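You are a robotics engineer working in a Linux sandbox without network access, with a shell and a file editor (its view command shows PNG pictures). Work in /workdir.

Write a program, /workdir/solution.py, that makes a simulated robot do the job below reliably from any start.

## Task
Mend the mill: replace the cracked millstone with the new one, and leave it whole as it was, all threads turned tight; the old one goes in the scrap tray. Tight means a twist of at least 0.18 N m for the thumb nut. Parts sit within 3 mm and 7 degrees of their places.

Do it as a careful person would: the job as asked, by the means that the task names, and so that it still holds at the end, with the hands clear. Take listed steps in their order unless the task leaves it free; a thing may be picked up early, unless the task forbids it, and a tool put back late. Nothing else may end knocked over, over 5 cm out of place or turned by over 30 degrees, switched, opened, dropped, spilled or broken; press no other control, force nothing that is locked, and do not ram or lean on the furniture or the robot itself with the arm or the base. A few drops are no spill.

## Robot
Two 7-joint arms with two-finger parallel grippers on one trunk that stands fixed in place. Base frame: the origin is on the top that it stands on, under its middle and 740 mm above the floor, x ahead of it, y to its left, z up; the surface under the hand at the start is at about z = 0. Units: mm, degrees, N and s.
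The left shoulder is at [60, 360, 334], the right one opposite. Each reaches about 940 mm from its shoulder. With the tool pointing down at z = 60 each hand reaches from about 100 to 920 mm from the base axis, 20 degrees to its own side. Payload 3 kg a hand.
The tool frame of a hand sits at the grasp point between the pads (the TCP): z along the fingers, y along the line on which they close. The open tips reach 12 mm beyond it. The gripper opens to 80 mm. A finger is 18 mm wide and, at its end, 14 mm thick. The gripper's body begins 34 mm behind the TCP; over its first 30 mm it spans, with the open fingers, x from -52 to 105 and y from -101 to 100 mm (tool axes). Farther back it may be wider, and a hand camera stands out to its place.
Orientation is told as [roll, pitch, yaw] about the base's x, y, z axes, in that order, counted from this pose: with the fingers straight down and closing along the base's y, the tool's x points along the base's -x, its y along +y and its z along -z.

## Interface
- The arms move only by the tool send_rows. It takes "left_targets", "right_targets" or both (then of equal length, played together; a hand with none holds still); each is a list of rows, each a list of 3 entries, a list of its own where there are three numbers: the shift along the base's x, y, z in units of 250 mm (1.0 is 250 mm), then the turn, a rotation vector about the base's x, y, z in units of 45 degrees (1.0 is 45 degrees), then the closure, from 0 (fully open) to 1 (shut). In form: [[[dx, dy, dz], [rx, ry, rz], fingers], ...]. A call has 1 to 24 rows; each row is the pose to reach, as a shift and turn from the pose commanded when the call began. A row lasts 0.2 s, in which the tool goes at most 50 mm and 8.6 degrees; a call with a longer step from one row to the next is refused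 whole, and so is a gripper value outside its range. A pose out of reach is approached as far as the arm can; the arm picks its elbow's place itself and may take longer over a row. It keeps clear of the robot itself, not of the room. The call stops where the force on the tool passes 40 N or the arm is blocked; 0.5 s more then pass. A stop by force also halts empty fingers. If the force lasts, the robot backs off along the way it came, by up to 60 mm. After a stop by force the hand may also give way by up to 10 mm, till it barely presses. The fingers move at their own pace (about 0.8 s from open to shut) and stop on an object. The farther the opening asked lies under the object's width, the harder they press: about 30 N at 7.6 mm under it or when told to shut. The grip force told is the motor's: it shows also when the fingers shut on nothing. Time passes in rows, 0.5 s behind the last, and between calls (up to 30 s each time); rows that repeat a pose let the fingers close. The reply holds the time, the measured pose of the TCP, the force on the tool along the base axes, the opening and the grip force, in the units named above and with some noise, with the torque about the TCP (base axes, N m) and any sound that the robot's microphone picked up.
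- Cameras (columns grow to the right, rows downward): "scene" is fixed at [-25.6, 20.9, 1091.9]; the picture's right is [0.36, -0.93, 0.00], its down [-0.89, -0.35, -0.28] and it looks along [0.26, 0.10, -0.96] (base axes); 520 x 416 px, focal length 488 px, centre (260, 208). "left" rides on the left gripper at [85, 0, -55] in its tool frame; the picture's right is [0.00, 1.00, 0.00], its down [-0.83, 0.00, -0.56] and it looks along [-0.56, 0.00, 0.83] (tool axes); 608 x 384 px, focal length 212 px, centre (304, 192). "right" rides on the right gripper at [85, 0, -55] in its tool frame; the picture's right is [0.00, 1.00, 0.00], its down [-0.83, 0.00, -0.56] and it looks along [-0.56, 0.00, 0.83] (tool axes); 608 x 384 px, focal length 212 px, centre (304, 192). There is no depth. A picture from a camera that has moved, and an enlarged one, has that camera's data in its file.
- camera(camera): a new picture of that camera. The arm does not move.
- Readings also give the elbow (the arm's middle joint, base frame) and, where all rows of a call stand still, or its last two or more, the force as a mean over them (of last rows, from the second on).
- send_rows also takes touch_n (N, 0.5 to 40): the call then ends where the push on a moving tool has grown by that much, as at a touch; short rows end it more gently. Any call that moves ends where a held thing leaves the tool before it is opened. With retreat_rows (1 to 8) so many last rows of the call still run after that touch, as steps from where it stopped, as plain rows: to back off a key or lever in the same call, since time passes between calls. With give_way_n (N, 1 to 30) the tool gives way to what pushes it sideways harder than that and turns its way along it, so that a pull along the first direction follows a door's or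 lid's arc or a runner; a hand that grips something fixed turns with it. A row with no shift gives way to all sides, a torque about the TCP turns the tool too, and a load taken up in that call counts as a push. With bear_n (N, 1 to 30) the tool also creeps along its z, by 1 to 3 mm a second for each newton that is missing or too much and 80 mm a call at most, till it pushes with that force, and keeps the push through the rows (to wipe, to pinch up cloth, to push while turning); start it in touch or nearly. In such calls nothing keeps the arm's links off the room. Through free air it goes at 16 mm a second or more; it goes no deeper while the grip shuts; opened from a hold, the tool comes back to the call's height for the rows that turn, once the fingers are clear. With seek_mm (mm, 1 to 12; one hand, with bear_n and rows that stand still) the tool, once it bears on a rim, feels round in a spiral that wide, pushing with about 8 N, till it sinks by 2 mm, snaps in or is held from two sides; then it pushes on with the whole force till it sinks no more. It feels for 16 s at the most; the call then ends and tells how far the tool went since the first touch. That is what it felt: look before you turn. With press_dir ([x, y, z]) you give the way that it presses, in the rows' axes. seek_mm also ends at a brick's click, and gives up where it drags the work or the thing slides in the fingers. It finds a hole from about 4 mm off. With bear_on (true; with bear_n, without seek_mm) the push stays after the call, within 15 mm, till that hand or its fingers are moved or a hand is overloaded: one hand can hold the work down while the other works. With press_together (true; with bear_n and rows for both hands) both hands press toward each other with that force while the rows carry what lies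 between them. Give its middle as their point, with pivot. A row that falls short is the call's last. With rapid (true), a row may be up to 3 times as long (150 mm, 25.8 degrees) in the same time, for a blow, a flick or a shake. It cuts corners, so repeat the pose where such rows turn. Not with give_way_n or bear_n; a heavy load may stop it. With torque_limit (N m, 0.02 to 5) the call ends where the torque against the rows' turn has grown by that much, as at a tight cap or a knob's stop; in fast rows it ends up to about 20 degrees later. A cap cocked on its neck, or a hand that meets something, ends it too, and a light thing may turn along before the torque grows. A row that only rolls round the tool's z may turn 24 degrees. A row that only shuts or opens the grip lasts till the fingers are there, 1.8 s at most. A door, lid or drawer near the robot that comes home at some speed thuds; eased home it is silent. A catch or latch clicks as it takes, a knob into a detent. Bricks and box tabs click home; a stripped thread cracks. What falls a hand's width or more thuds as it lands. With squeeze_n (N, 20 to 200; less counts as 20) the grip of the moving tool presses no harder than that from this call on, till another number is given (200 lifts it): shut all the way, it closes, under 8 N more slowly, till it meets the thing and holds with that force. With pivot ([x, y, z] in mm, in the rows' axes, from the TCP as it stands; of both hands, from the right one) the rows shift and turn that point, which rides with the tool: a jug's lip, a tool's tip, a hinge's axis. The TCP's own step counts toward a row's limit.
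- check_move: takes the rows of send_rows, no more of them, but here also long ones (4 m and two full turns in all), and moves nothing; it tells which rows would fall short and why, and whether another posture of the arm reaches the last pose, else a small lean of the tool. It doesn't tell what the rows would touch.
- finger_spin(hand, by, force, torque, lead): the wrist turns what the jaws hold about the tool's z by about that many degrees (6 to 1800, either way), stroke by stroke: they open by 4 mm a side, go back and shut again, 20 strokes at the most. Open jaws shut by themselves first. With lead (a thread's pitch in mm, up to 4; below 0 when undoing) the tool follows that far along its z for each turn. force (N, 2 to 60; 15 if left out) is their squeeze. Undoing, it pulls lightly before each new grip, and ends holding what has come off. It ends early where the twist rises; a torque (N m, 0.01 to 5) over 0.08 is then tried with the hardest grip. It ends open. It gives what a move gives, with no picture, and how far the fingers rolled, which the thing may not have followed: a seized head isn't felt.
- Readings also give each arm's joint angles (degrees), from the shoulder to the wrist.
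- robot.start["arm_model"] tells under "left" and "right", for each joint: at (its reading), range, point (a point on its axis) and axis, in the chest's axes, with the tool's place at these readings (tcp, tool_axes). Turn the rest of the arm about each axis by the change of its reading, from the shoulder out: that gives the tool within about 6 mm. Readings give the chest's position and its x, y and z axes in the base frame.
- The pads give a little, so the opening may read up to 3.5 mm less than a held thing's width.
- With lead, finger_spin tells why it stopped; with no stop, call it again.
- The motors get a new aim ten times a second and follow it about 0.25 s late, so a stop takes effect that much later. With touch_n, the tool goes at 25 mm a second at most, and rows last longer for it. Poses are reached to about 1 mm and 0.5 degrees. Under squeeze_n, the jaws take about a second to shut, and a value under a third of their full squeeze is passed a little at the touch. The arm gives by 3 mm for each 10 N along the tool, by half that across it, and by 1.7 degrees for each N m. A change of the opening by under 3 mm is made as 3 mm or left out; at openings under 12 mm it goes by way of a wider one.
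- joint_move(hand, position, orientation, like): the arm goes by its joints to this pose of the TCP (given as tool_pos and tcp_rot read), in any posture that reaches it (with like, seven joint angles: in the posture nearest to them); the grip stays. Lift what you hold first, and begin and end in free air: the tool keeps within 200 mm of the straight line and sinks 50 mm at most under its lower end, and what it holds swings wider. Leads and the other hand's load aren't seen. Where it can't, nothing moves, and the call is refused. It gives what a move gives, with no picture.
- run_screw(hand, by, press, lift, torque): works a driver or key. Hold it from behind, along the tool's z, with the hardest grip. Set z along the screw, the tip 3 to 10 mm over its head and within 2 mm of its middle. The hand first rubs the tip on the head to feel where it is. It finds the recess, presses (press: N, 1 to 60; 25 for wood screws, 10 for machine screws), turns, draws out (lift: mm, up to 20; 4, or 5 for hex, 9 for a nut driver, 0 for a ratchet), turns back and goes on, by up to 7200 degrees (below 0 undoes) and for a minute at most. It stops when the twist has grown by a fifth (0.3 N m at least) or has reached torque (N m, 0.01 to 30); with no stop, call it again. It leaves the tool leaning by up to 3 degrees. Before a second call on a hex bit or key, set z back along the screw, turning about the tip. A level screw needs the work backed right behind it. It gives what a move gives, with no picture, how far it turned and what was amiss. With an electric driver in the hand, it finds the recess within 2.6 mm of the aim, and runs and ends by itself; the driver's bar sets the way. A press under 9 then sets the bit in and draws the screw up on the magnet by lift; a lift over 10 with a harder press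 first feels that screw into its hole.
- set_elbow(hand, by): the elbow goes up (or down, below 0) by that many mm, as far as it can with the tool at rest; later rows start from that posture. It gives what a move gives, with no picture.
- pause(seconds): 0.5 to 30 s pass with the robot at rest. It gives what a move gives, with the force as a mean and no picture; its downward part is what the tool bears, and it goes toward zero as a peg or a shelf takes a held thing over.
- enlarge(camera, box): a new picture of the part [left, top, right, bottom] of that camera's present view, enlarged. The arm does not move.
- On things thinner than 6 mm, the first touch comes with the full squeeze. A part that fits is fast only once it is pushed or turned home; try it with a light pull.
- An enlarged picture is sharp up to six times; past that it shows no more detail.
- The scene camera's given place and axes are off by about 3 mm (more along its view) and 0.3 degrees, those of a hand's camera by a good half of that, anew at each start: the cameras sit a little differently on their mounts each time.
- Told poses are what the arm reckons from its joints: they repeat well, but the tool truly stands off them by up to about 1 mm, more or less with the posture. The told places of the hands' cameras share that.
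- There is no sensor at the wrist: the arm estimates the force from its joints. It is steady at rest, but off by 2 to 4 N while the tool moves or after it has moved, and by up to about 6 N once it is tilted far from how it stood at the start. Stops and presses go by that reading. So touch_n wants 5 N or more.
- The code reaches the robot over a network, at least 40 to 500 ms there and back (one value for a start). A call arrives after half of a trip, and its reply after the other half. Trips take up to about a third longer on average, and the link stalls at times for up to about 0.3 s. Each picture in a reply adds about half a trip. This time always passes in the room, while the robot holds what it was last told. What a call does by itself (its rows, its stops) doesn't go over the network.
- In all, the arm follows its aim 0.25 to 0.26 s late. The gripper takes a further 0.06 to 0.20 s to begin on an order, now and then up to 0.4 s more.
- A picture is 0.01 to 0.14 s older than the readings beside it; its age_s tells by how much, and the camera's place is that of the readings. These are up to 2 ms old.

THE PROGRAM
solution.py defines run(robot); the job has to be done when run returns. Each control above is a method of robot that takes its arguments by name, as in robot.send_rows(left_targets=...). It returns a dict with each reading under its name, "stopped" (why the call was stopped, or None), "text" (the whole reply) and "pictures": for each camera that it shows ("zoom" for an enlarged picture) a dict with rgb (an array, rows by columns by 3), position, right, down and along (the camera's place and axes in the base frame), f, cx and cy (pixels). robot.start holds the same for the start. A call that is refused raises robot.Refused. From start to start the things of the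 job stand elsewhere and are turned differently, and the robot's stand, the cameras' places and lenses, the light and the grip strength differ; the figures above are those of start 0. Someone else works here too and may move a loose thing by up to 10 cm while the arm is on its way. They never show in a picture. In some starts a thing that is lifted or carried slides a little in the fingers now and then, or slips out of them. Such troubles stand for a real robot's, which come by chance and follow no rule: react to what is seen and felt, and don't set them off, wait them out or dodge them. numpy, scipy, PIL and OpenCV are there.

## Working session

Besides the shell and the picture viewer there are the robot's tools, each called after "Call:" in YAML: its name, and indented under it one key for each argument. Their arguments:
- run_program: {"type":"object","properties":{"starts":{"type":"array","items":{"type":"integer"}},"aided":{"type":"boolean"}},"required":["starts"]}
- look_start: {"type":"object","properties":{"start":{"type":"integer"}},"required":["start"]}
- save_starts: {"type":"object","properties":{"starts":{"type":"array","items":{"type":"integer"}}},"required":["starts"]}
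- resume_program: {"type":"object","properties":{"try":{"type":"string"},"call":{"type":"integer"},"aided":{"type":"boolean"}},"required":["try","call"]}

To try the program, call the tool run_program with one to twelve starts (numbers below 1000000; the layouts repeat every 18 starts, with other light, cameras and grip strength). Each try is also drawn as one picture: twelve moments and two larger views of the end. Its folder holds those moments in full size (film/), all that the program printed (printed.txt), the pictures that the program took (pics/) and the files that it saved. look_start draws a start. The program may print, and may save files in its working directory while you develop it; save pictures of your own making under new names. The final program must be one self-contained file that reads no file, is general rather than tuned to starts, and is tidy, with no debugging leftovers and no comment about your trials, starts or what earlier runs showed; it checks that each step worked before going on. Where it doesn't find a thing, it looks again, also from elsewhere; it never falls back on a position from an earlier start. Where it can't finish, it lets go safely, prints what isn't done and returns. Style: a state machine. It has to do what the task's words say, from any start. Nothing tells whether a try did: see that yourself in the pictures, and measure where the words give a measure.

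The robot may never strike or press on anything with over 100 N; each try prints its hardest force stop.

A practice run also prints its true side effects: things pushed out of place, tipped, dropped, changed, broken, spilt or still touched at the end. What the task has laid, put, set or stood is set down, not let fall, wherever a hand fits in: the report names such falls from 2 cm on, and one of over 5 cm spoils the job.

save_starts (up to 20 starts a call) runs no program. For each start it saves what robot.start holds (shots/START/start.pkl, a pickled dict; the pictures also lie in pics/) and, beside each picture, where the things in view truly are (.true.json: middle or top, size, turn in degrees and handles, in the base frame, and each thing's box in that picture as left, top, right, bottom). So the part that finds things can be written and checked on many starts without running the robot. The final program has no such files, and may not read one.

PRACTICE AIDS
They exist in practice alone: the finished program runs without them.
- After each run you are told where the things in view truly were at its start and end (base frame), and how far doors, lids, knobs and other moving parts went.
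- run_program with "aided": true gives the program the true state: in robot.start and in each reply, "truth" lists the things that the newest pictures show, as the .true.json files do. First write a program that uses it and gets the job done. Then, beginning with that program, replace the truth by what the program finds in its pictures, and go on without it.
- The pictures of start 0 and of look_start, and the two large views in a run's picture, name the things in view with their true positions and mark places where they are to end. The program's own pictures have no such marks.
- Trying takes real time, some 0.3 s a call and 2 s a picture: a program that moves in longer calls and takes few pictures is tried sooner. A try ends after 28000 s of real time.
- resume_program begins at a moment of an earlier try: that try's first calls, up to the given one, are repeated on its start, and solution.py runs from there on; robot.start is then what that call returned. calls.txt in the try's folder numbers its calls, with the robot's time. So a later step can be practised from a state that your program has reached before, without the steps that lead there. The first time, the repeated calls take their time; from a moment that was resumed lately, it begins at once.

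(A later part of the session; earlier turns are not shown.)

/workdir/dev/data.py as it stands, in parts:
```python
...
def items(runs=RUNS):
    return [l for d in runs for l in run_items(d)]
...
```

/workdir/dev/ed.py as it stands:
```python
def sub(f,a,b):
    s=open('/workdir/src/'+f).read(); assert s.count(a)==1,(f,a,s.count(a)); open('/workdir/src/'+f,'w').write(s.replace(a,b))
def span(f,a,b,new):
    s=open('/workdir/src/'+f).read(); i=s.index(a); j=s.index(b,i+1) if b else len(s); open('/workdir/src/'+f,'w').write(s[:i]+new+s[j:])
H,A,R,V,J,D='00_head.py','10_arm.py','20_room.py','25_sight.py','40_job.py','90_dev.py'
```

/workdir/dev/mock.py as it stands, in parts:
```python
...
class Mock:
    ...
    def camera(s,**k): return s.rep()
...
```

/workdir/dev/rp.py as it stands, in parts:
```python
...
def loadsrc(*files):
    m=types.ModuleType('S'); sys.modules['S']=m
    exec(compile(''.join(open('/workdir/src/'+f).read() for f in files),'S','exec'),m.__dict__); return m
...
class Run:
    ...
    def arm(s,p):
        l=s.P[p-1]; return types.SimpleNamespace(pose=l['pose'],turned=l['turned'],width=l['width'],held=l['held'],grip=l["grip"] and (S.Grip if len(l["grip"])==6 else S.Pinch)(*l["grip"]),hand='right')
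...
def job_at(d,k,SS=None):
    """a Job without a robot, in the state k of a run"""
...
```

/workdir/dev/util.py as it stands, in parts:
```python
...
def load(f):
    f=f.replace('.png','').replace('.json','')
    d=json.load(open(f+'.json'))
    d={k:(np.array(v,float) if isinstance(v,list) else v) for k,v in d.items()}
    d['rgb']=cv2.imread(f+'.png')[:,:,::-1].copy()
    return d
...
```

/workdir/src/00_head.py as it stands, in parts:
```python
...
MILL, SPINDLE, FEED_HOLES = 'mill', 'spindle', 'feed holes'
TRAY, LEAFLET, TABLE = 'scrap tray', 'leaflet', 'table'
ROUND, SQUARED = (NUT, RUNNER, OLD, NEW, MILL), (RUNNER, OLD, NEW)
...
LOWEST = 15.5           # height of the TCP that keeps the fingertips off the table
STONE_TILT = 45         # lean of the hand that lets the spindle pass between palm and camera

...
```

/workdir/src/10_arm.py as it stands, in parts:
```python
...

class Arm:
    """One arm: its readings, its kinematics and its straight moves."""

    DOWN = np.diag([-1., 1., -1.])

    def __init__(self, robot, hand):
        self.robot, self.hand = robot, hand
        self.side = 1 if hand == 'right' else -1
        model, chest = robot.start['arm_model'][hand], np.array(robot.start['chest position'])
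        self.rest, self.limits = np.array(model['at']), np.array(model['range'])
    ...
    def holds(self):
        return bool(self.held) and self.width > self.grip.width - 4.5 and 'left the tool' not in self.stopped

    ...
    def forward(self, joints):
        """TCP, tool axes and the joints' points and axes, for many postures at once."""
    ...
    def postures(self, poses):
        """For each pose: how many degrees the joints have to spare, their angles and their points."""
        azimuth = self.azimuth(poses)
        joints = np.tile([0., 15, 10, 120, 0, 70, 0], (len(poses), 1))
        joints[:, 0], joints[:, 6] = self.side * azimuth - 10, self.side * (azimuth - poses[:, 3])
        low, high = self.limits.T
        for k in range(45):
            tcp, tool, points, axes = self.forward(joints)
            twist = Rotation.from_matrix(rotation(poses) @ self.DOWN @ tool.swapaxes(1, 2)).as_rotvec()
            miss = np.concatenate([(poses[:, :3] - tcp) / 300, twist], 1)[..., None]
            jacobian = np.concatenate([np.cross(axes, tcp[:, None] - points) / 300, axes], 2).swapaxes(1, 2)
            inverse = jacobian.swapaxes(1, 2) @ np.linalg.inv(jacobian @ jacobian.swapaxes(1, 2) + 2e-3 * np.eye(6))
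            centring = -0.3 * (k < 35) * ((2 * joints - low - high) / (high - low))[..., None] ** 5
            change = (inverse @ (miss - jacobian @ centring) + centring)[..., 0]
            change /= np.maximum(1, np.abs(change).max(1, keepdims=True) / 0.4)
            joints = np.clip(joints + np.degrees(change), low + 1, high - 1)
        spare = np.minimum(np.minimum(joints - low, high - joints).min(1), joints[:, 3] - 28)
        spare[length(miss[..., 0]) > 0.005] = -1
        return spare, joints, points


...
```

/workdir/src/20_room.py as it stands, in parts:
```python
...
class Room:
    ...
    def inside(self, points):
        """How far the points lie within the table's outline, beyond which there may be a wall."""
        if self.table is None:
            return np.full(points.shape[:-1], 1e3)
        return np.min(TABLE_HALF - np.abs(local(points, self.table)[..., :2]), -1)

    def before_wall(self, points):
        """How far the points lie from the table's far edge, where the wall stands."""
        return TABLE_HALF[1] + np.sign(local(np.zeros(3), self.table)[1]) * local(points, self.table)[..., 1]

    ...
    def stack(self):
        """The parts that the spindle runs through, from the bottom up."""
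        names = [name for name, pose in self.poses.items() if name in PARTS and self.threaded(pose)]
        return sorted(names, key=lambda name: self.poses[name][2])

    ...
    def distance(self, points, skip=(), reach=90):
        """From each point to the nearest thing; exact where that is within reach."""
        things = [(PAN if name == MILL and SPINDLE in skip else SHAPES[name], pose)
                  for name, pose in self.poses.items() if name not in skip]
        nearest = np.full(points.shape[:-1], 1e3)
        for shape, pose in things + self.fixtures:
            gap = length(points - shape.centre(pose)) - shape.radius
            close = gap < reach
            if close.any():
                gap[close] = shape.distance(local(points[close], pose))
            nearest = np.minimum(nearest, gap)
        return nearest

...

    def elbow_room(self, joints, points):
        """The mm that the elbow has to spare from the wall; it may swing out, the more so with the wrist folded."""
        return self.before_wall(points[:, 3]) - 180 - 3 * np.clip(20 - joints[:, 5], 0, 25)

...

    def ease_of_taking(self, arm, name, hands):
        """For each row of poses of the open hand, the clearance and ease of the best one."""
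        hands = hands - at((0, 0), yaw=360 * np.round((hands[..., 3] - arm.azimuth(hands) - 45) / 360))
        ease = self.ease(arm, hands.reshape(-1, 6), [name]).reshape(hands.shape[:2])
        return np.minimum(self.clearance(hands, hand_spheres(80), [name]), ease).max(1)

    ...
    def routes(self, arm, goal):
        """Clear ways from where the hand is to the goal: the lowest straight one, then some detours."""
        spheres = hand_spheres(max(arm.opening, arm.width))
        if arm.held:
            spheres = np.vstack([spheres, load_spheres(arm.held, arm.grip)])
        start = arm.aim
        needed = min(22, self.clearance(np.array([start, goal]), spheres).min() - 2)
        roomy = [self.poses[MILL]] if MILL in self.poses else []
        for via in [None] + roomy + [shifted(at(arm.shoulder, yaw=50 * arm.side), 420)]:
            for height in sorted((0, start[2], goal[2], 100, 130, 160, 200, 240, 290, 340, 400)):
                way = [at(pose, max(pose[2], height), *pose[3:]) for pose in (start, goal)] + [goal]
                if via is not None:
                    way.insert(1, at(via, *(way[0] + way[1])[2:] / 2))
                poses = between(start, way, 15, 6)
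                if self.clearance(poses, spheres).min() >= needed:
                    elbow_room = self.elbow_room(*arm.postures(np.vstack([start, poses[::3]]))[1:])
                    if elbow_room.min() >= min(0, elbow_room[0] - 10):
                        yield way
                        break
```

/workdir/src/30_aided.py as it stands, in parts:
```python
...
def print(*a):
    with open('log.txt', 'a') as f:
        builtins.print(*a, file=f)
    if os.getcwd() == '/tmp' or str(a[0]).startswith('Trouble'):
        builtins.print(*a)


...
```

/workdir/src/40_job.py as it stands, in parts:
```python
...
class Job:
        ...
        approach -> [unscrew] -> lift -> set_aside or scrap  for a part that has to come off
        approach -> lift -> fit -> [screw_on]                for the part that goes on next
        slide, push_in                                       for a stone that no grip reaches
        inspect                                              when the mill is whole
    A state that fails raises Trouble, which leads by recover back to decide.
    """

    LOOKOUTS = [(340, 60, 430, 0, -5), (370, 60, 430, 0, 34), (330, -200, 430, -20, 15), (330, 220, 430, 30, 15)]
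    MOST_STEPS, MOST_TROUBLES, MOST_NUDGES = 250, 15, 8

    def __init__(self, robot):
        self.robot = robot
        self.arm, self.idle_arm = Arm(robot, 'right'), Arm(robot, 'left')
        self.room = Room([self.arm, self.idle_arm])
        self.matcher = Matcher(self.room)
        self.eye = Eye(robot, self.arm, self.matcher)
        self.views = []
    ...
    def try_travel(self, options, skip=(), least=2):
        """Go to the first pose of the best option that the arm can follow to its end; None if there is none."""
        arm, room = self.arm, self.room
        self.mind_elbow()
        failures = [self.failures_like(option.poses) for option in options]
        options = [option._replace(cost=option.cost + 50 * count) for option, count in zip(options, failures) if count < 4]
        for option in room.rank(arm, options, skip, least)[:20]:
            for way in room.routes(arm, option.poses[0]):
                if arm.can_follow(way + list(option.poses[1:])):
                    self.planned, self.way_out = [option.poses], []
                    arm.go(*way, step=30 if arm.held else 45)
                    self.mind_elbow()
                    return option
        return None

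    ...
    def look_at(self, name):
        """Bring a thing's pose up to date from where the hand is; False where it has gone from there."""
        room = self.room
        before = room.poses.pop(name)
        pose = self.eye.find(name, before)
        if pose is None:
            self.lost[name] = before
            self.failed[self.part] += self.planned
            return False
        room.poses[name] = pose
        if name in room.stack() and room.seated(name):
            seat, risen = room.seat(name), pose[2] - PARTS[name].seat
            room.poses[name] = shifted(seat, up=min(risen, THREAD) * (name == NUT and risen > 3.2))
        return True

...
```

```bash
cd /workdir; PYTHONPATH=dev python - <<'E'
from ed import *
sub(A,'''        """For each pose: how many degrees the joints have to spare, their angles and their points."""
''','''        """For each pose: the degrees that the joints have to spare, their angles, the elbow, and points in the forearm.

        The last of those lies in the housing that stands out beside the wrist.
        """
''')
sub(A,'''        return spare, joints, points
''','''        elbow, wrist = points[:, 3], points[:, 5]
        forearm = [wrist + share * (elbow - wrist) for share in (0.5, 0.25, 0)] + [wrist + 75 * axes[:, 5]]
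        return spare, joints, elbow, np.stack(forearm, 1)
''')
span(R,'    def elbow_room(self','    def ease_of_taking','''    def elbow_room(self, joints, elbow):
        """The mm that the elbow has to spare from the wall; it may swing out, the more so with the wrist folded."""
        return self.before_wall(elbow) - 180 - 3 * np.clip(20 - joints[:, 5], 0, 25)

    def ease(self, arm, poses, skip=()):
        """For each pose, the least of what the joints, the forearm and the elbow have to spare."""
        spare, joints, elbow, forearm = arm.postures(poses)
        free = np.minimum(self.distance(forearm, skip), self.inside(forearm) + 10).min(1) - FOREARM
        return np.min([spare, free, self.elbow_room(joints, elbow) / 2], 0)

''')
sub(R,'''                    elbow_room = self.elbow_room(*arm.postures(np.vstack([start, poses[::3]]))[1:])
                    if elbow_room.min() >= min(0, elbow_room[0] - 10):
''','''                    _, joints, elbow, forearm = arm.postures(np.vstack([start, poses[::3]]))
                    spare = np.stack([self.elbow_room(joints, elbow), self.distance(forearm[:, -1]) - FOREARM], 1)
                    if np.all(spare >= np.minimum(0, spare[0] - 10)):
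''')
sub(H,'''STONE_TILT = 45 ''','''FOREARM = 62            # its radius
STONE_TILT = 45 ''')
E
cd dev; cat > t_blade.py <<'E'
from rp import *
SS=loadsrc('00_head.py','10_arm.py','20_room.py','25_sight.py','40_job.py')
_,job=job_at('056_start176',0,SS); arm,room=job.arm,job.room
out=[]
for d in sorted(glob.glob('/workdir/runs/0[2-5]*_start*')):
    if not os.path.exists(d+'/dev.pkl') or int(os.path.basename(d)[:3])<24: continue
    try: D=pickle.load(open(d+'/dev.pkl','rb'))
    except Exception as e: continue
    rows=[(s['aim'],s['room'],s['table'],s['state'],s['call']) for s in D['states']]+[(p['pose'],p['room'],p['table'],'pic',p['call']) for p in D['pics']]
    rows=[r for r in rows if r[2] is not None and r[0][2]<260]
    if not rows: continue
    P=np.array([r[0] for r in rows]); sp,jj,el,fa=arm.postures(P)
    best=(1e3,); bw=(1e3,)
    for r,f,s in zip(rows,fa,sp):
        room.poses,room.table=r[1],r[2]
        if s<0: continue
        g=room.distance(f[-1:])[0]-62; w=room.inside(f[-1:])[0]+10-62
        if g<best[0]: best=(g,r[3],r[4],r[0].round())
        if w<bw[0]: bw=(w,r[3],r[4],r[0].round())
    if best[0]<15: print(os.path.basename(d),'thing',round(best[0]),*best[1:])
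    if bw[0]<15: print(os.path.basename(d),'wall',round(bw[0]),*bw[1:])
    out.append(best[0])
print(len(out))
E
time python t_blade.py; grep -h blocked ../runs/025_start64/log.txt ../runs/027_start101/log.txt | cut -c1-220
```

```text
024_start27 thing -22 pic 100 [164.  42. 119. 170.  -0.   0.]
024_start38 thing -29 pic 251 [142. 115.  82.  60.  -0.   0.]
024_start41 thing -22 pic 101 [164.  42. 119.  80.  -0.   0.]
024_start44 thing -5 pic 17 [261. 200. 215. 100.  35.   0.]
024_start47 thing 6 pic 195 [221.  -7. 167. -56.  -1.   0.]
024_start48 thing 7 pic 243 [449. -50.  17.  90.  -0.   0.]
024_start51 thing -52 decide 135 [119. 105.  93. 118.   0.   0.]
024_start54 thing 2 lift 194 [187. 104.  14.  29.   0.   0.]
024_start55 thing -39 pic 154 [146.  66. 119.  67.  -0.   0.]
024_start56 thing -28 pic 204 [143. 114.  82.  60.   0.   0.]
024_start57 thing -48 fit 202 [125.  99.  82.  80.   0.   0.]
024_start58 thing 14 lift 197 [497. -29.  17. 130.   0.   0.]
025_start44 thing -3 pic 19 [261. 200. 215. 100.  35.   0.]
025_start59 thing -6 fit 298 [161.  -8. 119. 181.   0.   0.]
025_start60 thing -22 pic 90 [157.  37.  80.  75.   4.   0.]
025_start61 thing -34 set_aside 234 [116. 114.  96.  59.   5.   0.]
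025_start62 thing -2 pic 17 [260. 197. 215. 100.  35.   0.]
025_start63 thing 8 lift 255 [ 474. -127.   17.  120.    0.    0.]
025_start64 thing -27 lift 220 [155.  98.  54.  28.   0.   0.]
025_start65 thing 14 pic 14 [217. -10. 215. -14.   0.   0.]
025_start66 thing 7 lift 328 [448. -49.  17.  90.   0.   0.]
025_start68 thing -11 pic 678 [221. 144. 250. 189.  34.   0.]
025_start69 thing -55 pic 204 [117. 101.  93. 119.  -0.   0.]
026_start44 thing -55 pic 136 [119.  64.  94. 164.  -1.   0.]
026_start62 thing -53 pic 139 [120.  61.  93. 165.   0.   0.]
026_start67 thing -58 fit 149 [118.  58. 119. 183.   0.   0.]
026_start72 thing 0 pic 167 [186. 101.  14.  26.  -0.   0.]
026_start74 thing -29 fit 187 [144. 112.  82.  60.   0.   0.]
026_start75 thing -48 pic 244 [125. 100.  82.  80.  -0.   0.]
026_start77 thing -22 pic 102 [163.  42. 119.  80.  -0.   0.]
026_start79 thing -30 pic 165 [129. 131.  79.  88.  -0.   0.]
026_start80 thing -56 pic 131 [118.  65.  93. 163.  -0.   0.]
026_start82 thing -49 pic 184 [125.  98.  82.  80.   0.   0.]
026_start87 thing -33 pic 125 [175. -31. 140. 112.  30.   0.]
027_start101 thing -28 decide 73 [204.  23. 250. 124.  34.   0.]
027_start102 thing 6 lift 228 [445. -49.  17. 110.   0.   0.]
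027_start87 thing -52 decide 176 [119. 106.  95. 138.   0.   0.]
027_start88 thing -28 pic 70 [141. 116.  82. 154.  -1.   0.]
027_start89 thing -19 pic 251 [160. 101.  79. 116.  -0.   0.]
027_start90 thing 1 lift 227 [188. 100.  14.  27.   0.   0.]
027_start91 thing -46 recover 102 [146.  67. 240.  69.   0.   0.]
027_start92 thing -30 decide 149 [156.  81. 120. 154.   0.   0.]
027_start93 thing -49 pic 252 [124.  99.  82.  80.  -0.   0.]
027_start94 thing 13 lift 228 [496. -30.  17. 130.   0.   0.]
027_start96 thing -26 pic 117 [157.  39. 120. 195.   0.   0.]
027_start99 thing -26 decide 103 [165.  42. 170. 170.   0.   0.]
029_start111 thing -46 pic 70 [124.  98.  82. 210.  -1.   0.]
029_start114 thing -21 decide 93 [158.  38.  80.  75.   4.   0.]
029_start118 thing -47 pic 72 [124.  98.  81. 210.  -1.   0.]
029_start119 thing -17 scrap 118 [218.  -5. 200. 120.  45.   0.]
029_start121 thing -58 decide 101 [118.  57. 120. 183.   0.   0.]
029_start123 thing -52 pic 138 [119. 104.  94. 137.   0.   0.]
029_start129 thing -46 pic 72 [124.  98.  82. 210.  -1.   0.]
029_start132 thing -22 pic 91 [157.  38.  80.  75.   4.   0.]
029_start136 thing -46 decide 71 [125.  99.  82. 210.  -1.   0.]
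029_start137 thing -17 pic 110 [218.  -5. 200. 120.  45.   0.]
029_start139 thing -58 decide 105 [118.  57. 120. 183.   0.   0.]
029_start141 thing -40 pic 130 [ 93. 128.  93. 278.  -0.   0.]
030_start111 thing -49 fit 206 [124.  99.  82.  80.   0.   0.]
030_start114 thing -22 decide 87 [158.  38.  80.  75.   4.   0.]
030_start118 thing -50 pic 189 [124.  98.  82.  80.   0.   0.]
030_start119 thing 14 pic 14 [217.  -8. 215. -14.  -0.   0.]
030_start121 thing -58 decide 103 [117.  57. 120. 183.   0.   0.]
030_start123 thing -49 pic 136 [121. 108.  93. 137.  -0.   0.]
030_start129 thing -50 pic 240 [124.  98.  82.  80.  -0.   0.]
030_start132 thing -22 decide 88 [158.  38.  80.  75.   4.   0.]
030_start136 thing -49 pic 181 [124.  99.  82.  80.   0.   0.]
030_start137 thing -17 pic 105 [218.  -5. 200. 120.  45.   0.]
030_start139 thing -58 pic 150 [118.  58. 119. 181.  -0.   0.]
030_start141 thing -54 decide 157 [115. 109.  84. 214.   4.   0.]
031_start144 thing -41 set_aside 226 [137.  74.  83. 180.   0.   0.]
031_start145 thing -38 decide 185 [147.  66. 127.  69.   1.   0.]
031_start146 thing -28 pic 221 [144. 114.  82.  60.  -0.   0.]
031_start147 thing -48 decide 70 [124.  98.  82. 210.   3.   0.]
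031_start148 thing 6 pic 285 [741. 104. 106.  -1. -25.   0.]
031_start151 thing -35 pic 210 [105. -50.  81. 160. -10.   0.]
031_start153 thing -22 pic 190 [164.  44. 119. 170.  -0.   0.]
031_start155 thing 6 pic 195 [219.  -7. 223. -45.  -0.   0.]
031_start158 thing -40 pic 193 [145.  67. 119.  68.  -0.   0.]
033_start149 thing 3 pic 122 [ 497. -100.   17.  100.   -0.    0.]
039_start147 thing -48 pic 109 [125.  99.  82.  80.  -0.   0.]
040_start114 thing -22 decide 89 [158.  38.  80.  75.   4.   0.]
040_start116 thing -52 pic 142 [121.  61.  95. 166.   0.   0.]
040_start118 thing -49 fit 216 [124.  98.  82.  80.   0.   0.]
040_start121 thing -59 pic 110 [117.  57. 119. 183.   0.   0.]
040_start123 thing -53 decide 141 [118. 105.  94. 137.   0.   0.]
040_start126 thing 3 lift 188 [190. 101.  14.  26.   0.   0.]
040_start129 thing -46 decide 72 [124.  98.  81. 210.  -1.   0.]
040_start137 thing -17 pic 111 [218.  -5. 200. 120.  45.   0.]
040_start138 thing -22 pic 191 [175. 154.  16.  80.  45.   0.]
043_start124 thing -27 pic 255 [144. 115.  82. 140.   0.   0.]
045_start124 thing 5 fit 1 [254. 312. 124.  36.  -1.   0.]
047_start128 thing -31 pic 143 [154.  79. 119. 153.   0.   0.]
049_start129 thing -50 fit 157 [124.  99.  82.  80.   0.   0.]
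050_start100 thing -49 fit 227 [124.  99.  82.  80.   0.   0.]
050_start103 thing -57 pic 105 [118.  56. 120. 153.   1.   0.]
050_start104 thing -11 pic 227 [221. 145. 250. 189.  34.   0.]
050_start105 thing -52 pic 147 [119. 104.  93. 137.  -0.   0.]
050_start106 thing -29 pic 291 [142. 114.  82.  60.   0.   0.]
050_start107 thing 0 pic 237 [186.  97.  82.  27.  -0.   0.]
050_start90 thing 1 pic 202 [188. 100.  14.  27.  -0.   0.]
050_start91 thing -39 fit 190 [145.  66. 119.  68.   0.   0.]
050_start94 thing 3 lift 318 [489. -38.  17. 200.   0.   0.]
050_start95 thing -22 pic 228 [163.  42. 119.  76.   0.   0.]
050_start97 thing -25 pic 85 [126. 131.  80.  89.   4.   0.]
050_start98 thing -4 pic 17 [259. 199. 216. 101.  35.   0.]
051_start97 thing -33 pic 113 [125. 130.  79.  89.   0.   0.]
052_start98 thing -52 pic 76 [112. 115.  83. 230.   5.   0.]
054_start176 thing -37 decide 101 [147.  68. 120. 159.   0.   0.]
054_start185 thing -31 pic 153 [128. 133. 119. 154.   0.   0.]
054_start188 thing -52 pic 138 [122.  62.  94. 164.  -0.   0.]
054_start189 thing -22 pic 126 [164.  42. 119. 170.   0.   0.]
054_start190 thing -49 pic 191 [124.  98.  81.  80.   0.   0.]
054_start191 thing 5 screw_on 224 [219.  -6. 158. -56.  -0.   0.]
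054_start192 thing 7 lift 191 [447. -49.  17. 100.   0.   0.]
054_start193 thing -58 fit 149 [117.  56. 119. 175.   0.   0.]
054_start194 thing -37 fit 159 [148.  67. 119. 160.   0.   0.]
054_start195 thing -55 pic 131 [115. 106.  93. 138.  -0.   0.]
054_start196 thing -28 fit 210 [143. 115.  82.  60.   0.   0.]
055_start176 thing -4 recover 46 [360. 360.  60. 200.  45.   0.]
056_start176 thing -2 recover 26 [359. 364.  60. 201.  46.   0.]
139
[1283.0 c1056 p646]    stop send_rows stopped in row 12 (right hand): the arm was blocked; the commanded pose is now the measured one [ 234.  -129.3  348.3] 79.9
[1283.0 c1056 p646] TROUBLE the right hand did not get through: stopped in row 12 (right hand): the arm was blocked; the commanded pose is now the measured one
[1351.6 c1109 p686]    stop send_rows stopped in row 12 (right hand): the arm was blocked (forearm on something outside); the commanded pose is now  [227.3 -92.6 344.1] 79.9
[1351.6 c1109 p686] TROUBLE the right hand did not get through: stopped in row 12 (right hand): the arm was blocked (forearm on something outside); the commanded pose is now the measured one
[1418.0 c1157 p721]    stop send_rows stopped in row 11 (right hand): the arm was blocked (forearm on something outside); the commanded pose is now  [227.8 -65.4 295.3] 79.9
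[1418.0 c1157 p721] TROUBLE the right hand did not get through: stopped in row 11 (right hand): the arm was blocked (forearm on something outside); the commanded pose is now the measured one
[1486.7 c1209 p760]    stop send_rows stopped in row 12 (right hand): the arm was blocked (forearm on something outside); the commanded pose is now  [216.  -78.4 342.7] 79.9
[1486.7 c1209 p760] TROUBLE the right hand did not get through: stopped in row 12 (right hand): the arm was blocked (forearm on something outside); the commanded pose is now the measured one
[1548.0 c1256 p794]    stop send_rows stopped in row 11 (right hand): the arm was blocked (forearm on something outside); the commanded pose is now  [220.6 -45.3 293.9] 79.9
[1548.0 c1256 p794] TROUBLE the right hand did not get through: stopped in row 11 (right hand): the arm was blocked (forearm on something outside); the commanded pose is now the measured one
[1616.8 c1315 p835]    stop send_rows stopped in row 4 (right hand): the arm was blocked; the commanded pose is now the measured one [259.9   7.9 291.6] 79.9
[1616.8 c1315 p835] TROUBLE the right hand did not get through: stopped in row 4 (right hand): the arm was blocked; the commanded pose is now the measured one
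[ 297.1 c193 p 42]    stop send_rows stopped in row 2 (right hand): the arm was blocked (forearm on something outside); the commanded pose is now t [ 290.5 -201.4   48.5] 20.8
[ 297.1 c193 p 42] TROUBLE the right hand did not get through: stopped in row 2 (right hand): the arm was blocked (forearm on something outside); the commanded pose is now the measured one
[ 304.1 c197 p 42]    stop send_rows stopped in row 2 (right hand): the arm was blocked (forearm on something outside); the commanded pose is now t [ 310.6 -225.5   54.4] 20.8
[ 304.1 c197 p 42] TROUBLE the right hand did not get through: stopped in row 2 (right hand): the arm was blocked (forearm on something outside); the commanded pose is now the measured one
[ 442.2 c288 p 73]    stop send_rows stopped in row 13 (right hand): the arm was blocked (forearm on something outside); the commanded pose is now  [404.6 -79.8  85.2] 29.4
[ 442.2 c288 p 73] TROUBLE the right hand did not get through: stopped in row 13 (right hand): the arm was blocked (forearm on something outside); the commanded pose is now the measured one
[ 443.0 c289 p 73]    stop send_rows stopped in row 2 (right hand): the arm was blocked (forearm on something outside); the commanded pose is now t [403.6 -78.2  86.3] 29.4
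[ 443.0 c289 p 73] TROUBLE the right hand did not get through: stopped in row 2 (right hand): the arm was blocked (forearm on something outside); the commanded pose is now the measured one
[ 443.9 c290 p 73]    stop send_rows stopped in row 2 (right hand): the arm was blocked (forearm on something outside); the commanded pose is now t [403.1 -77.4  87.3] 29.4
[ 443.9 c290 p 73] TROUBLE the right hand did not get through: stopped in row 2 (right hand): the arm was blocked (forearm on something outside); the commanded pose is now the measured one
[ 444.7 c291 p 73]    stop send_rows stopped in row 2 (right hand): the arm was blocked; the commanded pose is now the measured one [402.6 -77.   88.5] 29.4
[ 444.7 c291 p 73] TROUBLE the right hand did not get through: stopped in row 2 (right hand): the arm was blocked; the commanded pose is now the measured one
[ 445.6 c292 p 73]    stop send_rows stopped in row 2 (right hand): the arm was blocked; the commanded pose is now the measured one [402.7 -77.   90.5] 29.4
[ 445.6 c292 p 73] TROUBLE the right hand did not get through: stopped in row 2 (right hand): the arm was blocked; the commanded pose is now the measured one
[ 446.4 c293 p 73]    stop send_rows stopped in row 2 (right hand): the arm was blocked; the commanded pose is now the measured one [401.2 -75.3  95.4] 29.4
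[ 446.4 c293 p 73] TROUBLE the right hand did not get through: stopped in row 2 (right hand): the arm was blocked; the commanded pose is now the measured one
[ 448.2 c294 p 73]    stop send_rows stopped in row 2 (right hand): the arm was blocked (forearm on something outside); the commanded pose is now t [399.3 -72.8 100.9] 29.4
[ 448.2 c294 p 73] TROUBLE the right hand did not get through: stopped in row 2 (right hand): the arm was blocked (forearm on something outside); the commanded pose is now the measured one
[ 452.2 c297 p 73]    stop send_rows stopped in row 3 (right hand): the arm was blocked; the commanded pose is now the measured one [395.5 -73.  139.1] 29.4
[ 452.2 c297 p 73] TROUBLE the right hand did not get through: stopped in row 3 (right hand): the arm was blocked; the commanded pose is now the measured one
[ 456.2 c300 p 73]    stop send_rows stopped in row 4 (right hand): the arm was blocked; the commanded pose is now the measured one [401.6 -77.2 170.8] 29.4
[ 456.2 c300 p 73] TROUBLE the right hand did not get through: stopped in row 4 (right hand): the arm was blocked; the commanded pose is now the measured one
[ 459.1 c303 p 73]    stop send_rows stopped in row 2 (right hand): the arm was blocked; the commanded pose is now the measured one [401.  -77.3 227.6] 29.4
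[ 459.1 c303 p 73] TROUBLE the right hand did not get through: stopped in row 2 (right hand): the arm was blocked; the commanded pose is now the measured one
[ 460.9 c304 p 73]    stop send_rows stopped in row 2 (right hand): the arm was blocked (forearm on something outside); the commanded pose is now t [400.2 -76.1 233.8] 29.4
[ 460.9 c304 p 73] TROUBLE the right hand did not get through: stopped in row 2 (right hand): the arm was blocked (forearm on something outside); the commanded pose is now the measured one
[ 465.1 c307 p 73]    stop send_rows stopped in row 3 (right hand): the arm was blocked (forearm on something outside); the commanded pose is now t [399.2 -76.8 280.9] 29.4
[ 465.1 c307 p 73] TROUBLE the right hand did not get through: stopped in row 3 (right hand): the arm was blocked (forearm on something outside); the commanded pose is now the measured one
real	0m19.373s
user	0m18.907s
sys	0m0.189s
```

```bash
cd /workdir/dev; sed -i 's/^out=\[\]/out=[]; room.fixtures=[]/' t_blade.py; sed -i "s/if g<best\[0\]: best=(g,r\[3\],r\[4\],r\[0\].round())/if g<best[0]: best=(g,r[3],r[4],r[0].round(),min(r[1],key=lambda n:SS.SHAPES[n].distance(SS.local(f[-1:],r[1][n]))[0]))/" t_blade.py; python t_blade.py; cd ..; grep -B12 -A3 blocked runs/050_start94/log.txt | cut -c1-200
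```

```text
024_start27 thing 7 pic 237 [ 473. -127.   17.  100.    0.    0.] crank
024_start41 thing 3 pic 181 [ 497. -100.   17.   90.   -0.    0.] crank
024_start48 thing 7 pic 243 [449. -50.  17.  90.  -0.   0.] crank
024_start58 thing 14 lift 197 [497. -29.  17. 130.   0.   0.] crank
025_start59 thing 4 lift 331 [ 496. -100.   17.   90.    0.    0.] crank
025_start63 thing 8 lift 255 [ 474. -127.   17.  120.    0.    0.] crank
025_start64 thing 6 recover 73 [508. 205. 110. 178.  59.   0.] mill
025_start66 thing 7 lift 328 [448. -49.  17.  90.   0.   0.] crank
026_start77 thing 4 lift 192 [ 498. -100.   17.  100.    0.    0.] crank
026_start79 thing 7 lift 188 [449. -52.  17. 100.   0.   0.] crank
027_start102 thing 6 lift 228 [445. -49.  17. 110.   0.   0.] crank
027_start94 thing 13 lift 228 [496. -30.  17. 130.   0.   0.] crank
027_start99 thing 7 pic 210 [ 474. -126.   17.  100.    0.    0.] crank
030_start111 thing 11 lift 143 [458. -47.  17. 100.  45.   0.] mill
030_start129 thing 10 lift 147 [457. -47.  17. 100.  45.   0.] mill
031_start147 thing 10 lift 168 [460. -46.  17. 100.  45.   0.] mill
031_start148 thing 6 pic 285 [741. 104. 106.  -1. -25.   0.] leaflet
031_start151 thing 6 lift 303 [447. -49.  17. 100.   0.   0.] crank
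031_start153 thing 7 lift 224 [ 472. -125.   17.  110.    0.    0.] crank
033_start149 thing 3 pic 122 [ 497. -100.   17.  100.   -0.    0.] crank
040_start129 thing 10 pic 211 [458. -46.  16. 100.  45.   0.] mill
040_start138 thing 7 lift 264 [447. -51.  17. 100.   0.   0.] crank
047_start128 thing 6 pic 121 [407. 401.  16. 200.  45.   0.] mill
049_start129 thing 10 lift 76 [457. -47.  17. 100.  45.   0.] mill
050_start94 thing 3 lift 318 [489. -38.  17. 200.   0.   0.] crank
050_start95 thing 3 pic 263 [ 496. -100.   16.  100.   -0.    0.] crank
051_start97 thing 7 pic 139 [447. -49.  17. 100.  -0.   0.] crank
054_start185 thing 3 lift 201 [497. -99.  17. 100.   0.   0.] crank
054_start189 thing 7 lift 228 [ 473. -126.   17.  100.    0.    0.] crank
054_start192 thing 7 lift 191 [447. -49.  17. 100.   0.   0.] crank
055_start176 thing -4 recover 46 [360. 360.  60. 200.  45.   0.] mill
056_start176 thing -2 recover 26 [359. 364.  60. 201.  46.   0.] mill
139
[ 472.5 c233 p 52]    check crank 0.56 [ 597.3 -172.8   13.5   31.3   89.9  -87.4] ERR [-17.7 -12.2  22.5] yaw 2.9 truetilt 90 0.3s
[ 472.5 c234 p 53]    check crank 0.56 [ 597.2 -172.8   13.2   31.2   90.5  -87.6] ERR [-17.7 -12.2  22.2] yaw 2.6 truetilt 90 0.3s
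[ 472.5 c234 p 53] APPROACH crank 
[ 472.5 c234 p 53]    travel of 0 (7,) None 0.0s
[ 482.6 c237 p 53]    travel of 22 (7,) cost 173 [ 662.5 -229.    15.5  211.2    5.     0. ] Grip 0.1s
[ 482.6 c238 p 54]    check crank 0.53 [ 595.3 -171.3   13.1   29.1   90.2  -84.8] ERR [-19.6 -10.7  22.1] yaw 3.4 truetilt 90 0.4s
[ 482.6 c239 p 55]    check crank 0.54 [ 595.4 -171.3   13.3   29.7   90.3  -85.3] ERR [-19.5 -10.7  22.3] yaw 3.3 truetilt 90 0.4s
[ 486.4 c242 p 56]    check crank 0.53 [ 594.5 -171.4   13.3   29.3   90.   -86.1] ERR [-20.4 -10.8  22.3] yaw 2.3 truetilt 90 0.4s
[ 486.4 c242 p 56] LIFT crank 
[ 490.5 c245 p 57]    in_fingers crank 0.44 [ 2.3 81.7 26.6 94.7 95.3 22. ] -> [ 2.  82.6 27.3 93.9 95.1 22. ] ERR [-19.9 -10.8  22.1] yaw 2.3 truetilt 90 0.3s
[ 490.5 c245 p 57] SET_ASIDE crank 
[ 495.7 c247 p 57]    travel of 600 () cost 123 [ 559.2 -331.6   30.6  140.2   50.     0. ] Grip 1.0s
[ 498.9 c249 p 57]    stop send_rows stopped in row 5 (right hand): the arm was blocked (forearm on something outside); the commanded pose is now t [ 560.4 -332.8   51. ] 20.8
[ 498.9 c249 p 57] TROUBLE the crank met something on its way down
[ 498.9 c249 p 57] RECOVER crank 
[ 500.1 c251 p 57] SET_ASIDE crank 
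```

```bash
cd /workdir/dev; cat > t_b2.py <<'E'
from rp import *
SS=loadsrc('00_head.py','10_arm.py','20_room.py','25_sight.py','40_job.py')
_,job=job_at('056_start176',0,SS); arm,room=job.arm,job.room
for d,call in (('050_start94',249),('027_start101',193),('027_start101',197)):
    D=pickle.load(open('/workdir/runs/'+d+'/dev.pkl','rb'))
    s=[s for s in D['states'] if s['call']==call and s['state']=='recover'][0]
    room.poses,room.table=s['room'],s['table']
    print(d,s['aim'],{n:p.round()[:4].tolist() for n,p in room.poses.items()},room.table)
    sp,jj,el,fa=arm.postures(s['aim'][None])
    print(sp,jj,el,fa[0],room.distance(fa[0])-62,room.inside(fa[0]),room.before_wall(el))
E
python t_b2.py
```

```text
050_start94 [ 560.4 -332.8   51.   140.    49.8    0. ] {'mill': [360.0, 0.0, 0.0, -90.0], 'leaflet': [492.0, 356.0, 0.0, 282.0], 'thumb nut': [497.0, -29.0, 0.0, 0.0], 'scrap tray': [439.0, -177.0, 0.0, 72.0], 'cracked millstone': [438.0, -177.0, 4.0, 133.0], 'new millstone': [360.0, 0.0, 64.0, -90.0], 'runner stone': [360.0, 0.0, 80.0, -90.0]} [355.8   0.2  -0.   90.    0.   -0. ]
[37.6] [[  25.7   25.9  -15.5  136.4 -113.3   34.4  -18.6]] [[ 258.4 -289.1  583.9]] [[ 360.5 -288.2  416.1]
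 [ 411.5 -287.8  332.2]
 [ 462.5 -287.4  248.4]
 [ 405.  -331.9  230.1]] [ 96.9 102.5 112.3  67.6] [411.6 369.1 318.1 367.9] [522.2]
027_start101 [ 290.5 -201.4   48.5    5.7   50.4    0. ] {'mill': [219.0, -8.0, 0.0, -134.0], 'leaflet': [607.0, 149.0, 0.0, 224.0], 'thumb nut': [390.0, -51.0, 10.0, 168.0], 'scrap tray': [119.0, -211.0, 0.0, 72.0], 'cracked millstone': [125.0, -191.0, 2.0, -132.0], 'new millstone': [219.0, -8.0, 64.0, -134.0], 'runner stone': [219.0, -8.0, 80.0, 225.0]} [219.3  -4.5   0.   45.4  -0.   -0. ]
[30.2] [[ 17.2  21.7   7.8 143.8  13.8  63.7   8.1]] [[ 241.  -292.5  597.7]] [[ 318.  -248.   422.6]
 [ 356.6 -225.8  335.1]
 [ 395.1 -203.5  247.6]
 [ 381.  -130.3  255.8]] [78.6 72.4 92.9 53.8] [183.9 172.  160.2 221.6] [207.6]
027_start101 [ 310.6 -225.5   54.4    5.6   50.2    0. ] {'mill': [219.0, -8.0, 0.0, -134.0], 'leaflet': [607.0, 149.0, 0.0, 224.0], 'thumb nut': [390.0, -51.0, 10.0, 168.0], 'scrap tray': [119.0, -211.0, 0.0, 72.0], 'cracked millstone': [125.0, -191.0, 2.0, -132.0], 'new millstone': [219.0, -8.0, 64.0, -134.0], 'runner stone': [219.0, -8.0, 80.0, 225.0]} [219.3  -4.5   0.   45.4  -0.   -0. ]
[31.5] [[ 12.4  21.4   8.1 142.5  10.   65.6   7.4]] [[ 244.4 -307.5  598.7]] [[ 329.3 -267.2  426.3]
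 [ 371.8 -247.1  340.2]
 [ 414.3 -226.9  254. ]
 [ 400.9 -153.5  261.4]] [ 83.7  80.  102.4  62. ] [162.3 146.2 130.1 191.1] [194.6]
```

```bash
cd /workdir; sed -n 244,252p runs/050_start94/calls.txt | cut -c1-150; cat > solution.py <<'E'
def run(robot):
    s = robot.start
    for k in ('stopped', 'right_joint angles', 'right_elbow', 'right_tool_pos', 'right_tcp_rot'):
        print(k, s.get(k))
    robot.camera(camera='scene')
E
```

```text
244 490.5 s send_rows
245 490.6 s enlarge
246 492.5 s check_move
247 495.7 s send_rows
248 496.6 s send_rows
249 498.9 s send_rows
250 498.9 s check_move
251 500.1 s send_rows
252 501.6 s check_move
```

Call:
resume_program:
  try: "050_start94"
  call: 249

```text
start 94: the program ran to its end; ended at 499 s after 1 calls; force stops 0; side effects: mill crank is still touched; picture: runs/057_start94/film.png
truly, at the start (base frame, mm): new millstone middle [289.0, 137.0, 8.0], turned -145.0 degrees; runner stone middle [360.0, 0.0, 107.0], turned -90.0 degrees; mill crank middle [360.0, -39.0, 142.0], turned -90.0 degrees; thumb nut middle [360.0, 0.0, 145.0], turned -90.0 degrees; scrap tray top [437.0, -177.0, 4.0], turned -108.0 degrees; leaflet middle [492.0, 354.0, 133.0], turned -78.0 degrees; scrap tray middle [437.0, -177.0, 15.0], turned -108.0 degrees
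truly, at the end (base frame, mm): runner stone middle [360.0, 0.0, 107.0], turned -90.0 degrees; mill crank middle [588.0, -299.0, 47.0], turned -127.0 degrees; scrap tray middle [439.0, -176.0, 15.0], turned -108.0 degrees; poppy seed mill middle [348.0, 0.0, 75.0], turned -90.0 degrees
stopped stopped in row 5 (right hand): the arm was blocked (forearm on something outside); the commanded pose is now the measured one
right_joint angles [67.5, 54.3, -38.3, 140.8, 54.7, -23.8, -148.8]
right_elbow [219.8, -107.0, 466.0]
right_tool_pos [560.5, -332.8, 51.0]
right_tcp_rot [-0.3, 49.8, 139.8]
```

```bash
cd /workdir/dev; cat > t_b3.py <<'E'
from rp import *
SS=loadsrc('00_head.py','10_arm.py','20_room.py','25_sight.py','40_job.py')
_,job=job_at('056_start176',0,SS); arm,room=job.arm,job.room
D=pickle.load(open('/workdir/runs/050_start94/dev.pkl','rb'))
s=[s for s in D['states'] if s['call']==249 and s['state']=='recover'][0]
room.poses,room.table=s['room'],s['table']
tcp,tool,pts,ax=arm.forward(np.array([[67.5, 54.3, -38.3, 140.8, 54.7, -23.8, -148.8]]))
el,w=pts[0,3],pts[0,5]
fa=np.array([w+sh*(el-w) for sh in (.5,.25,0)]+[w+75*ax[0,5]])
print(tcp,el,fa,room.distance(fa)-62)
E
python t_b3.py; ls ../runs/057_start94/pics | tail -3
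```

```text
[[ 560.8 -332.3   51.4]] [ 220.  -107.5  466. ] [[ 296.5 -171.1  296.7]
 [ 334.8 -202.9  212. ]
 [ 373.1 -234.7  127.4]
 [ 395.1 -169.3   97.9]] [37.7 36.8 36.6  6.9]
285_scene.json
285_scene.png
```

```bash
cd /workdir; PYTHONPATH=dev python - <<'E'
from ed import *
sub(A,'''        """For each pose: the degrees that the joints have to spare, their angles, the elbow, and points in the forearm.

        The last of those lies in the housing that stands out beside the wrist.
        """
''','''        """For each pose: the degrees that the joints have to spare, their angles, and where the links lie."""
''')
sub(A,'''        forearm = [wrist + share * (elbow - wrist) for share in (0.5, 0.25, 0)] + [wrist + 75 * axes[:, 5]]
        return spare, joints, elbow, np.stack(forearm, 1)
''','''        return Posture(spare, joints, elbow, np.linspace(wrist, (wrist + elbow) / 2, 3), wrist + 75 * axes[:, 5])
''')
sub(A,'''class Arm:
''','''# forearm: points on its axis; housing: the middle of the one that stands out beside the wrist.
Posture = namedtuple('Posture', 'spare joints elbow forearm housing')


class Arm:
''')
span(R,'    def elbow_room(self','    def ease_of_taking','''    def link_room(self, posture):
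        """The mm that housing and elbow have to spare; the elbow may swing out, the more so with the wrist folded."""
        to_wall = self.before_wall(posture.elbow) - 180 - 3 * np.clip(20 - posture.joints[:, 5], 0, 25)
        return np.array([self.distance(posture.housing, [ROBOT]) - FOREARM, to_wall / 2])

    def ease(self, arm, poses, skip=()):
        """For each pose, the least of what the joints and the links have to spare."""
        posture = arm.postures(poses)
        free = np.minimum(self.distance(posture.forearm, skip), self.inside(posture.forearm) + 10) - FOREARM
        return np.min([posture.spare, *free, *self.link_room(posture)], 0)

''')
span(R,'                    _, joints, elbow, forearm','                        yield way','''                    spare = self.link_room(arm.postures(np.vstack([start, poses[::3]])))
                    if np.all(spare >= np.minimum(0, spare[:, :1] - 5)):
''')
sub(R,'''        for shape, pose in things + self.fixtures:
''','''        for shape, pose in things + self.fixtures * (ROBOT not in skip):
''')
sub(H,"TRAY, LEAFLET, TABLE = 'scrap tray', 'leaflet', 'table'","TRAY, LEAFLET, TABLE, ROBOT = 'scrap tray', 'leaflet', 'table', 'robot'")
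sub(J,'''        else:
            self.failed[self.part] += self.planned
        if not arm.holds():''','''        else:
            self.failed[self.part] += self.planned * (self.MOST_FAILURES if 'blocked' in arm.stopped else 1)
        if not arm.holds():''')
sub(J,'MOST_STEPS, MOST_TROUBLES, MOST_NUDGES = 250, 15, 8','MOST_STEPS, MOST_TROUBLES, MOST_NUDGES, MOST_FAILURES = 250, 15, 8, 4')
sub(J,'''        options = [option._replace(cost=option.cost + 50 * count) for option, count in zip(options, failures) if count < 4]
''','''        options = [option._replace(cost=option.cost + 50 * count) for option, count in zip(options, failures)
                   if count < self.MOST_FAILURES]
''')
E
grep -h "stop send_rows" runs/0[45]*/log.txt | sed 's/.*stop send_rows//; s/[0-9.-]\+/N/g' | cut -c1-110 | sort | uniq -c | sort -rn | head; grep -h -i "40 N\|force" runs/053_start176/calls.txt | head -3
```

```text
    438  stopped in row N (right hand): the force on the tool changed by as much as was asked; the commanded pose now 
     61  stopped in row N (right hand): it sank and bears again, or is held from two sides; the commanded pose is now 
     10  stopped in row N (right hand): the force on the tool passed its limit at N N (the readings are from after the
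      7  stopped in row N (right hand): the held thing left the tool; the commanded pose is now the measured one [N N 
      6  stopped in row N (right hand): the torque grew by the amount asked; the commanded pose is now the measured on
      4  stopped in row N (right hand): the held thing left the tool; the commanded pose is now the measured one [N  N
      4  stopped in row N (right hand): the held thing left the tool; the commanded pose is now the measured one [N   
      4  stopped in row N (right hand): the held thing left the tool; the commanded pose is now the measured one [ N N
      3  stopped in row N (right hand): the arm was blocked (forearm on something outside); the commanded pose is now 
      1  stopped in row N (right hand): the arm was blocked; the commanded pose is now the measured one [N N  N] N J [
```

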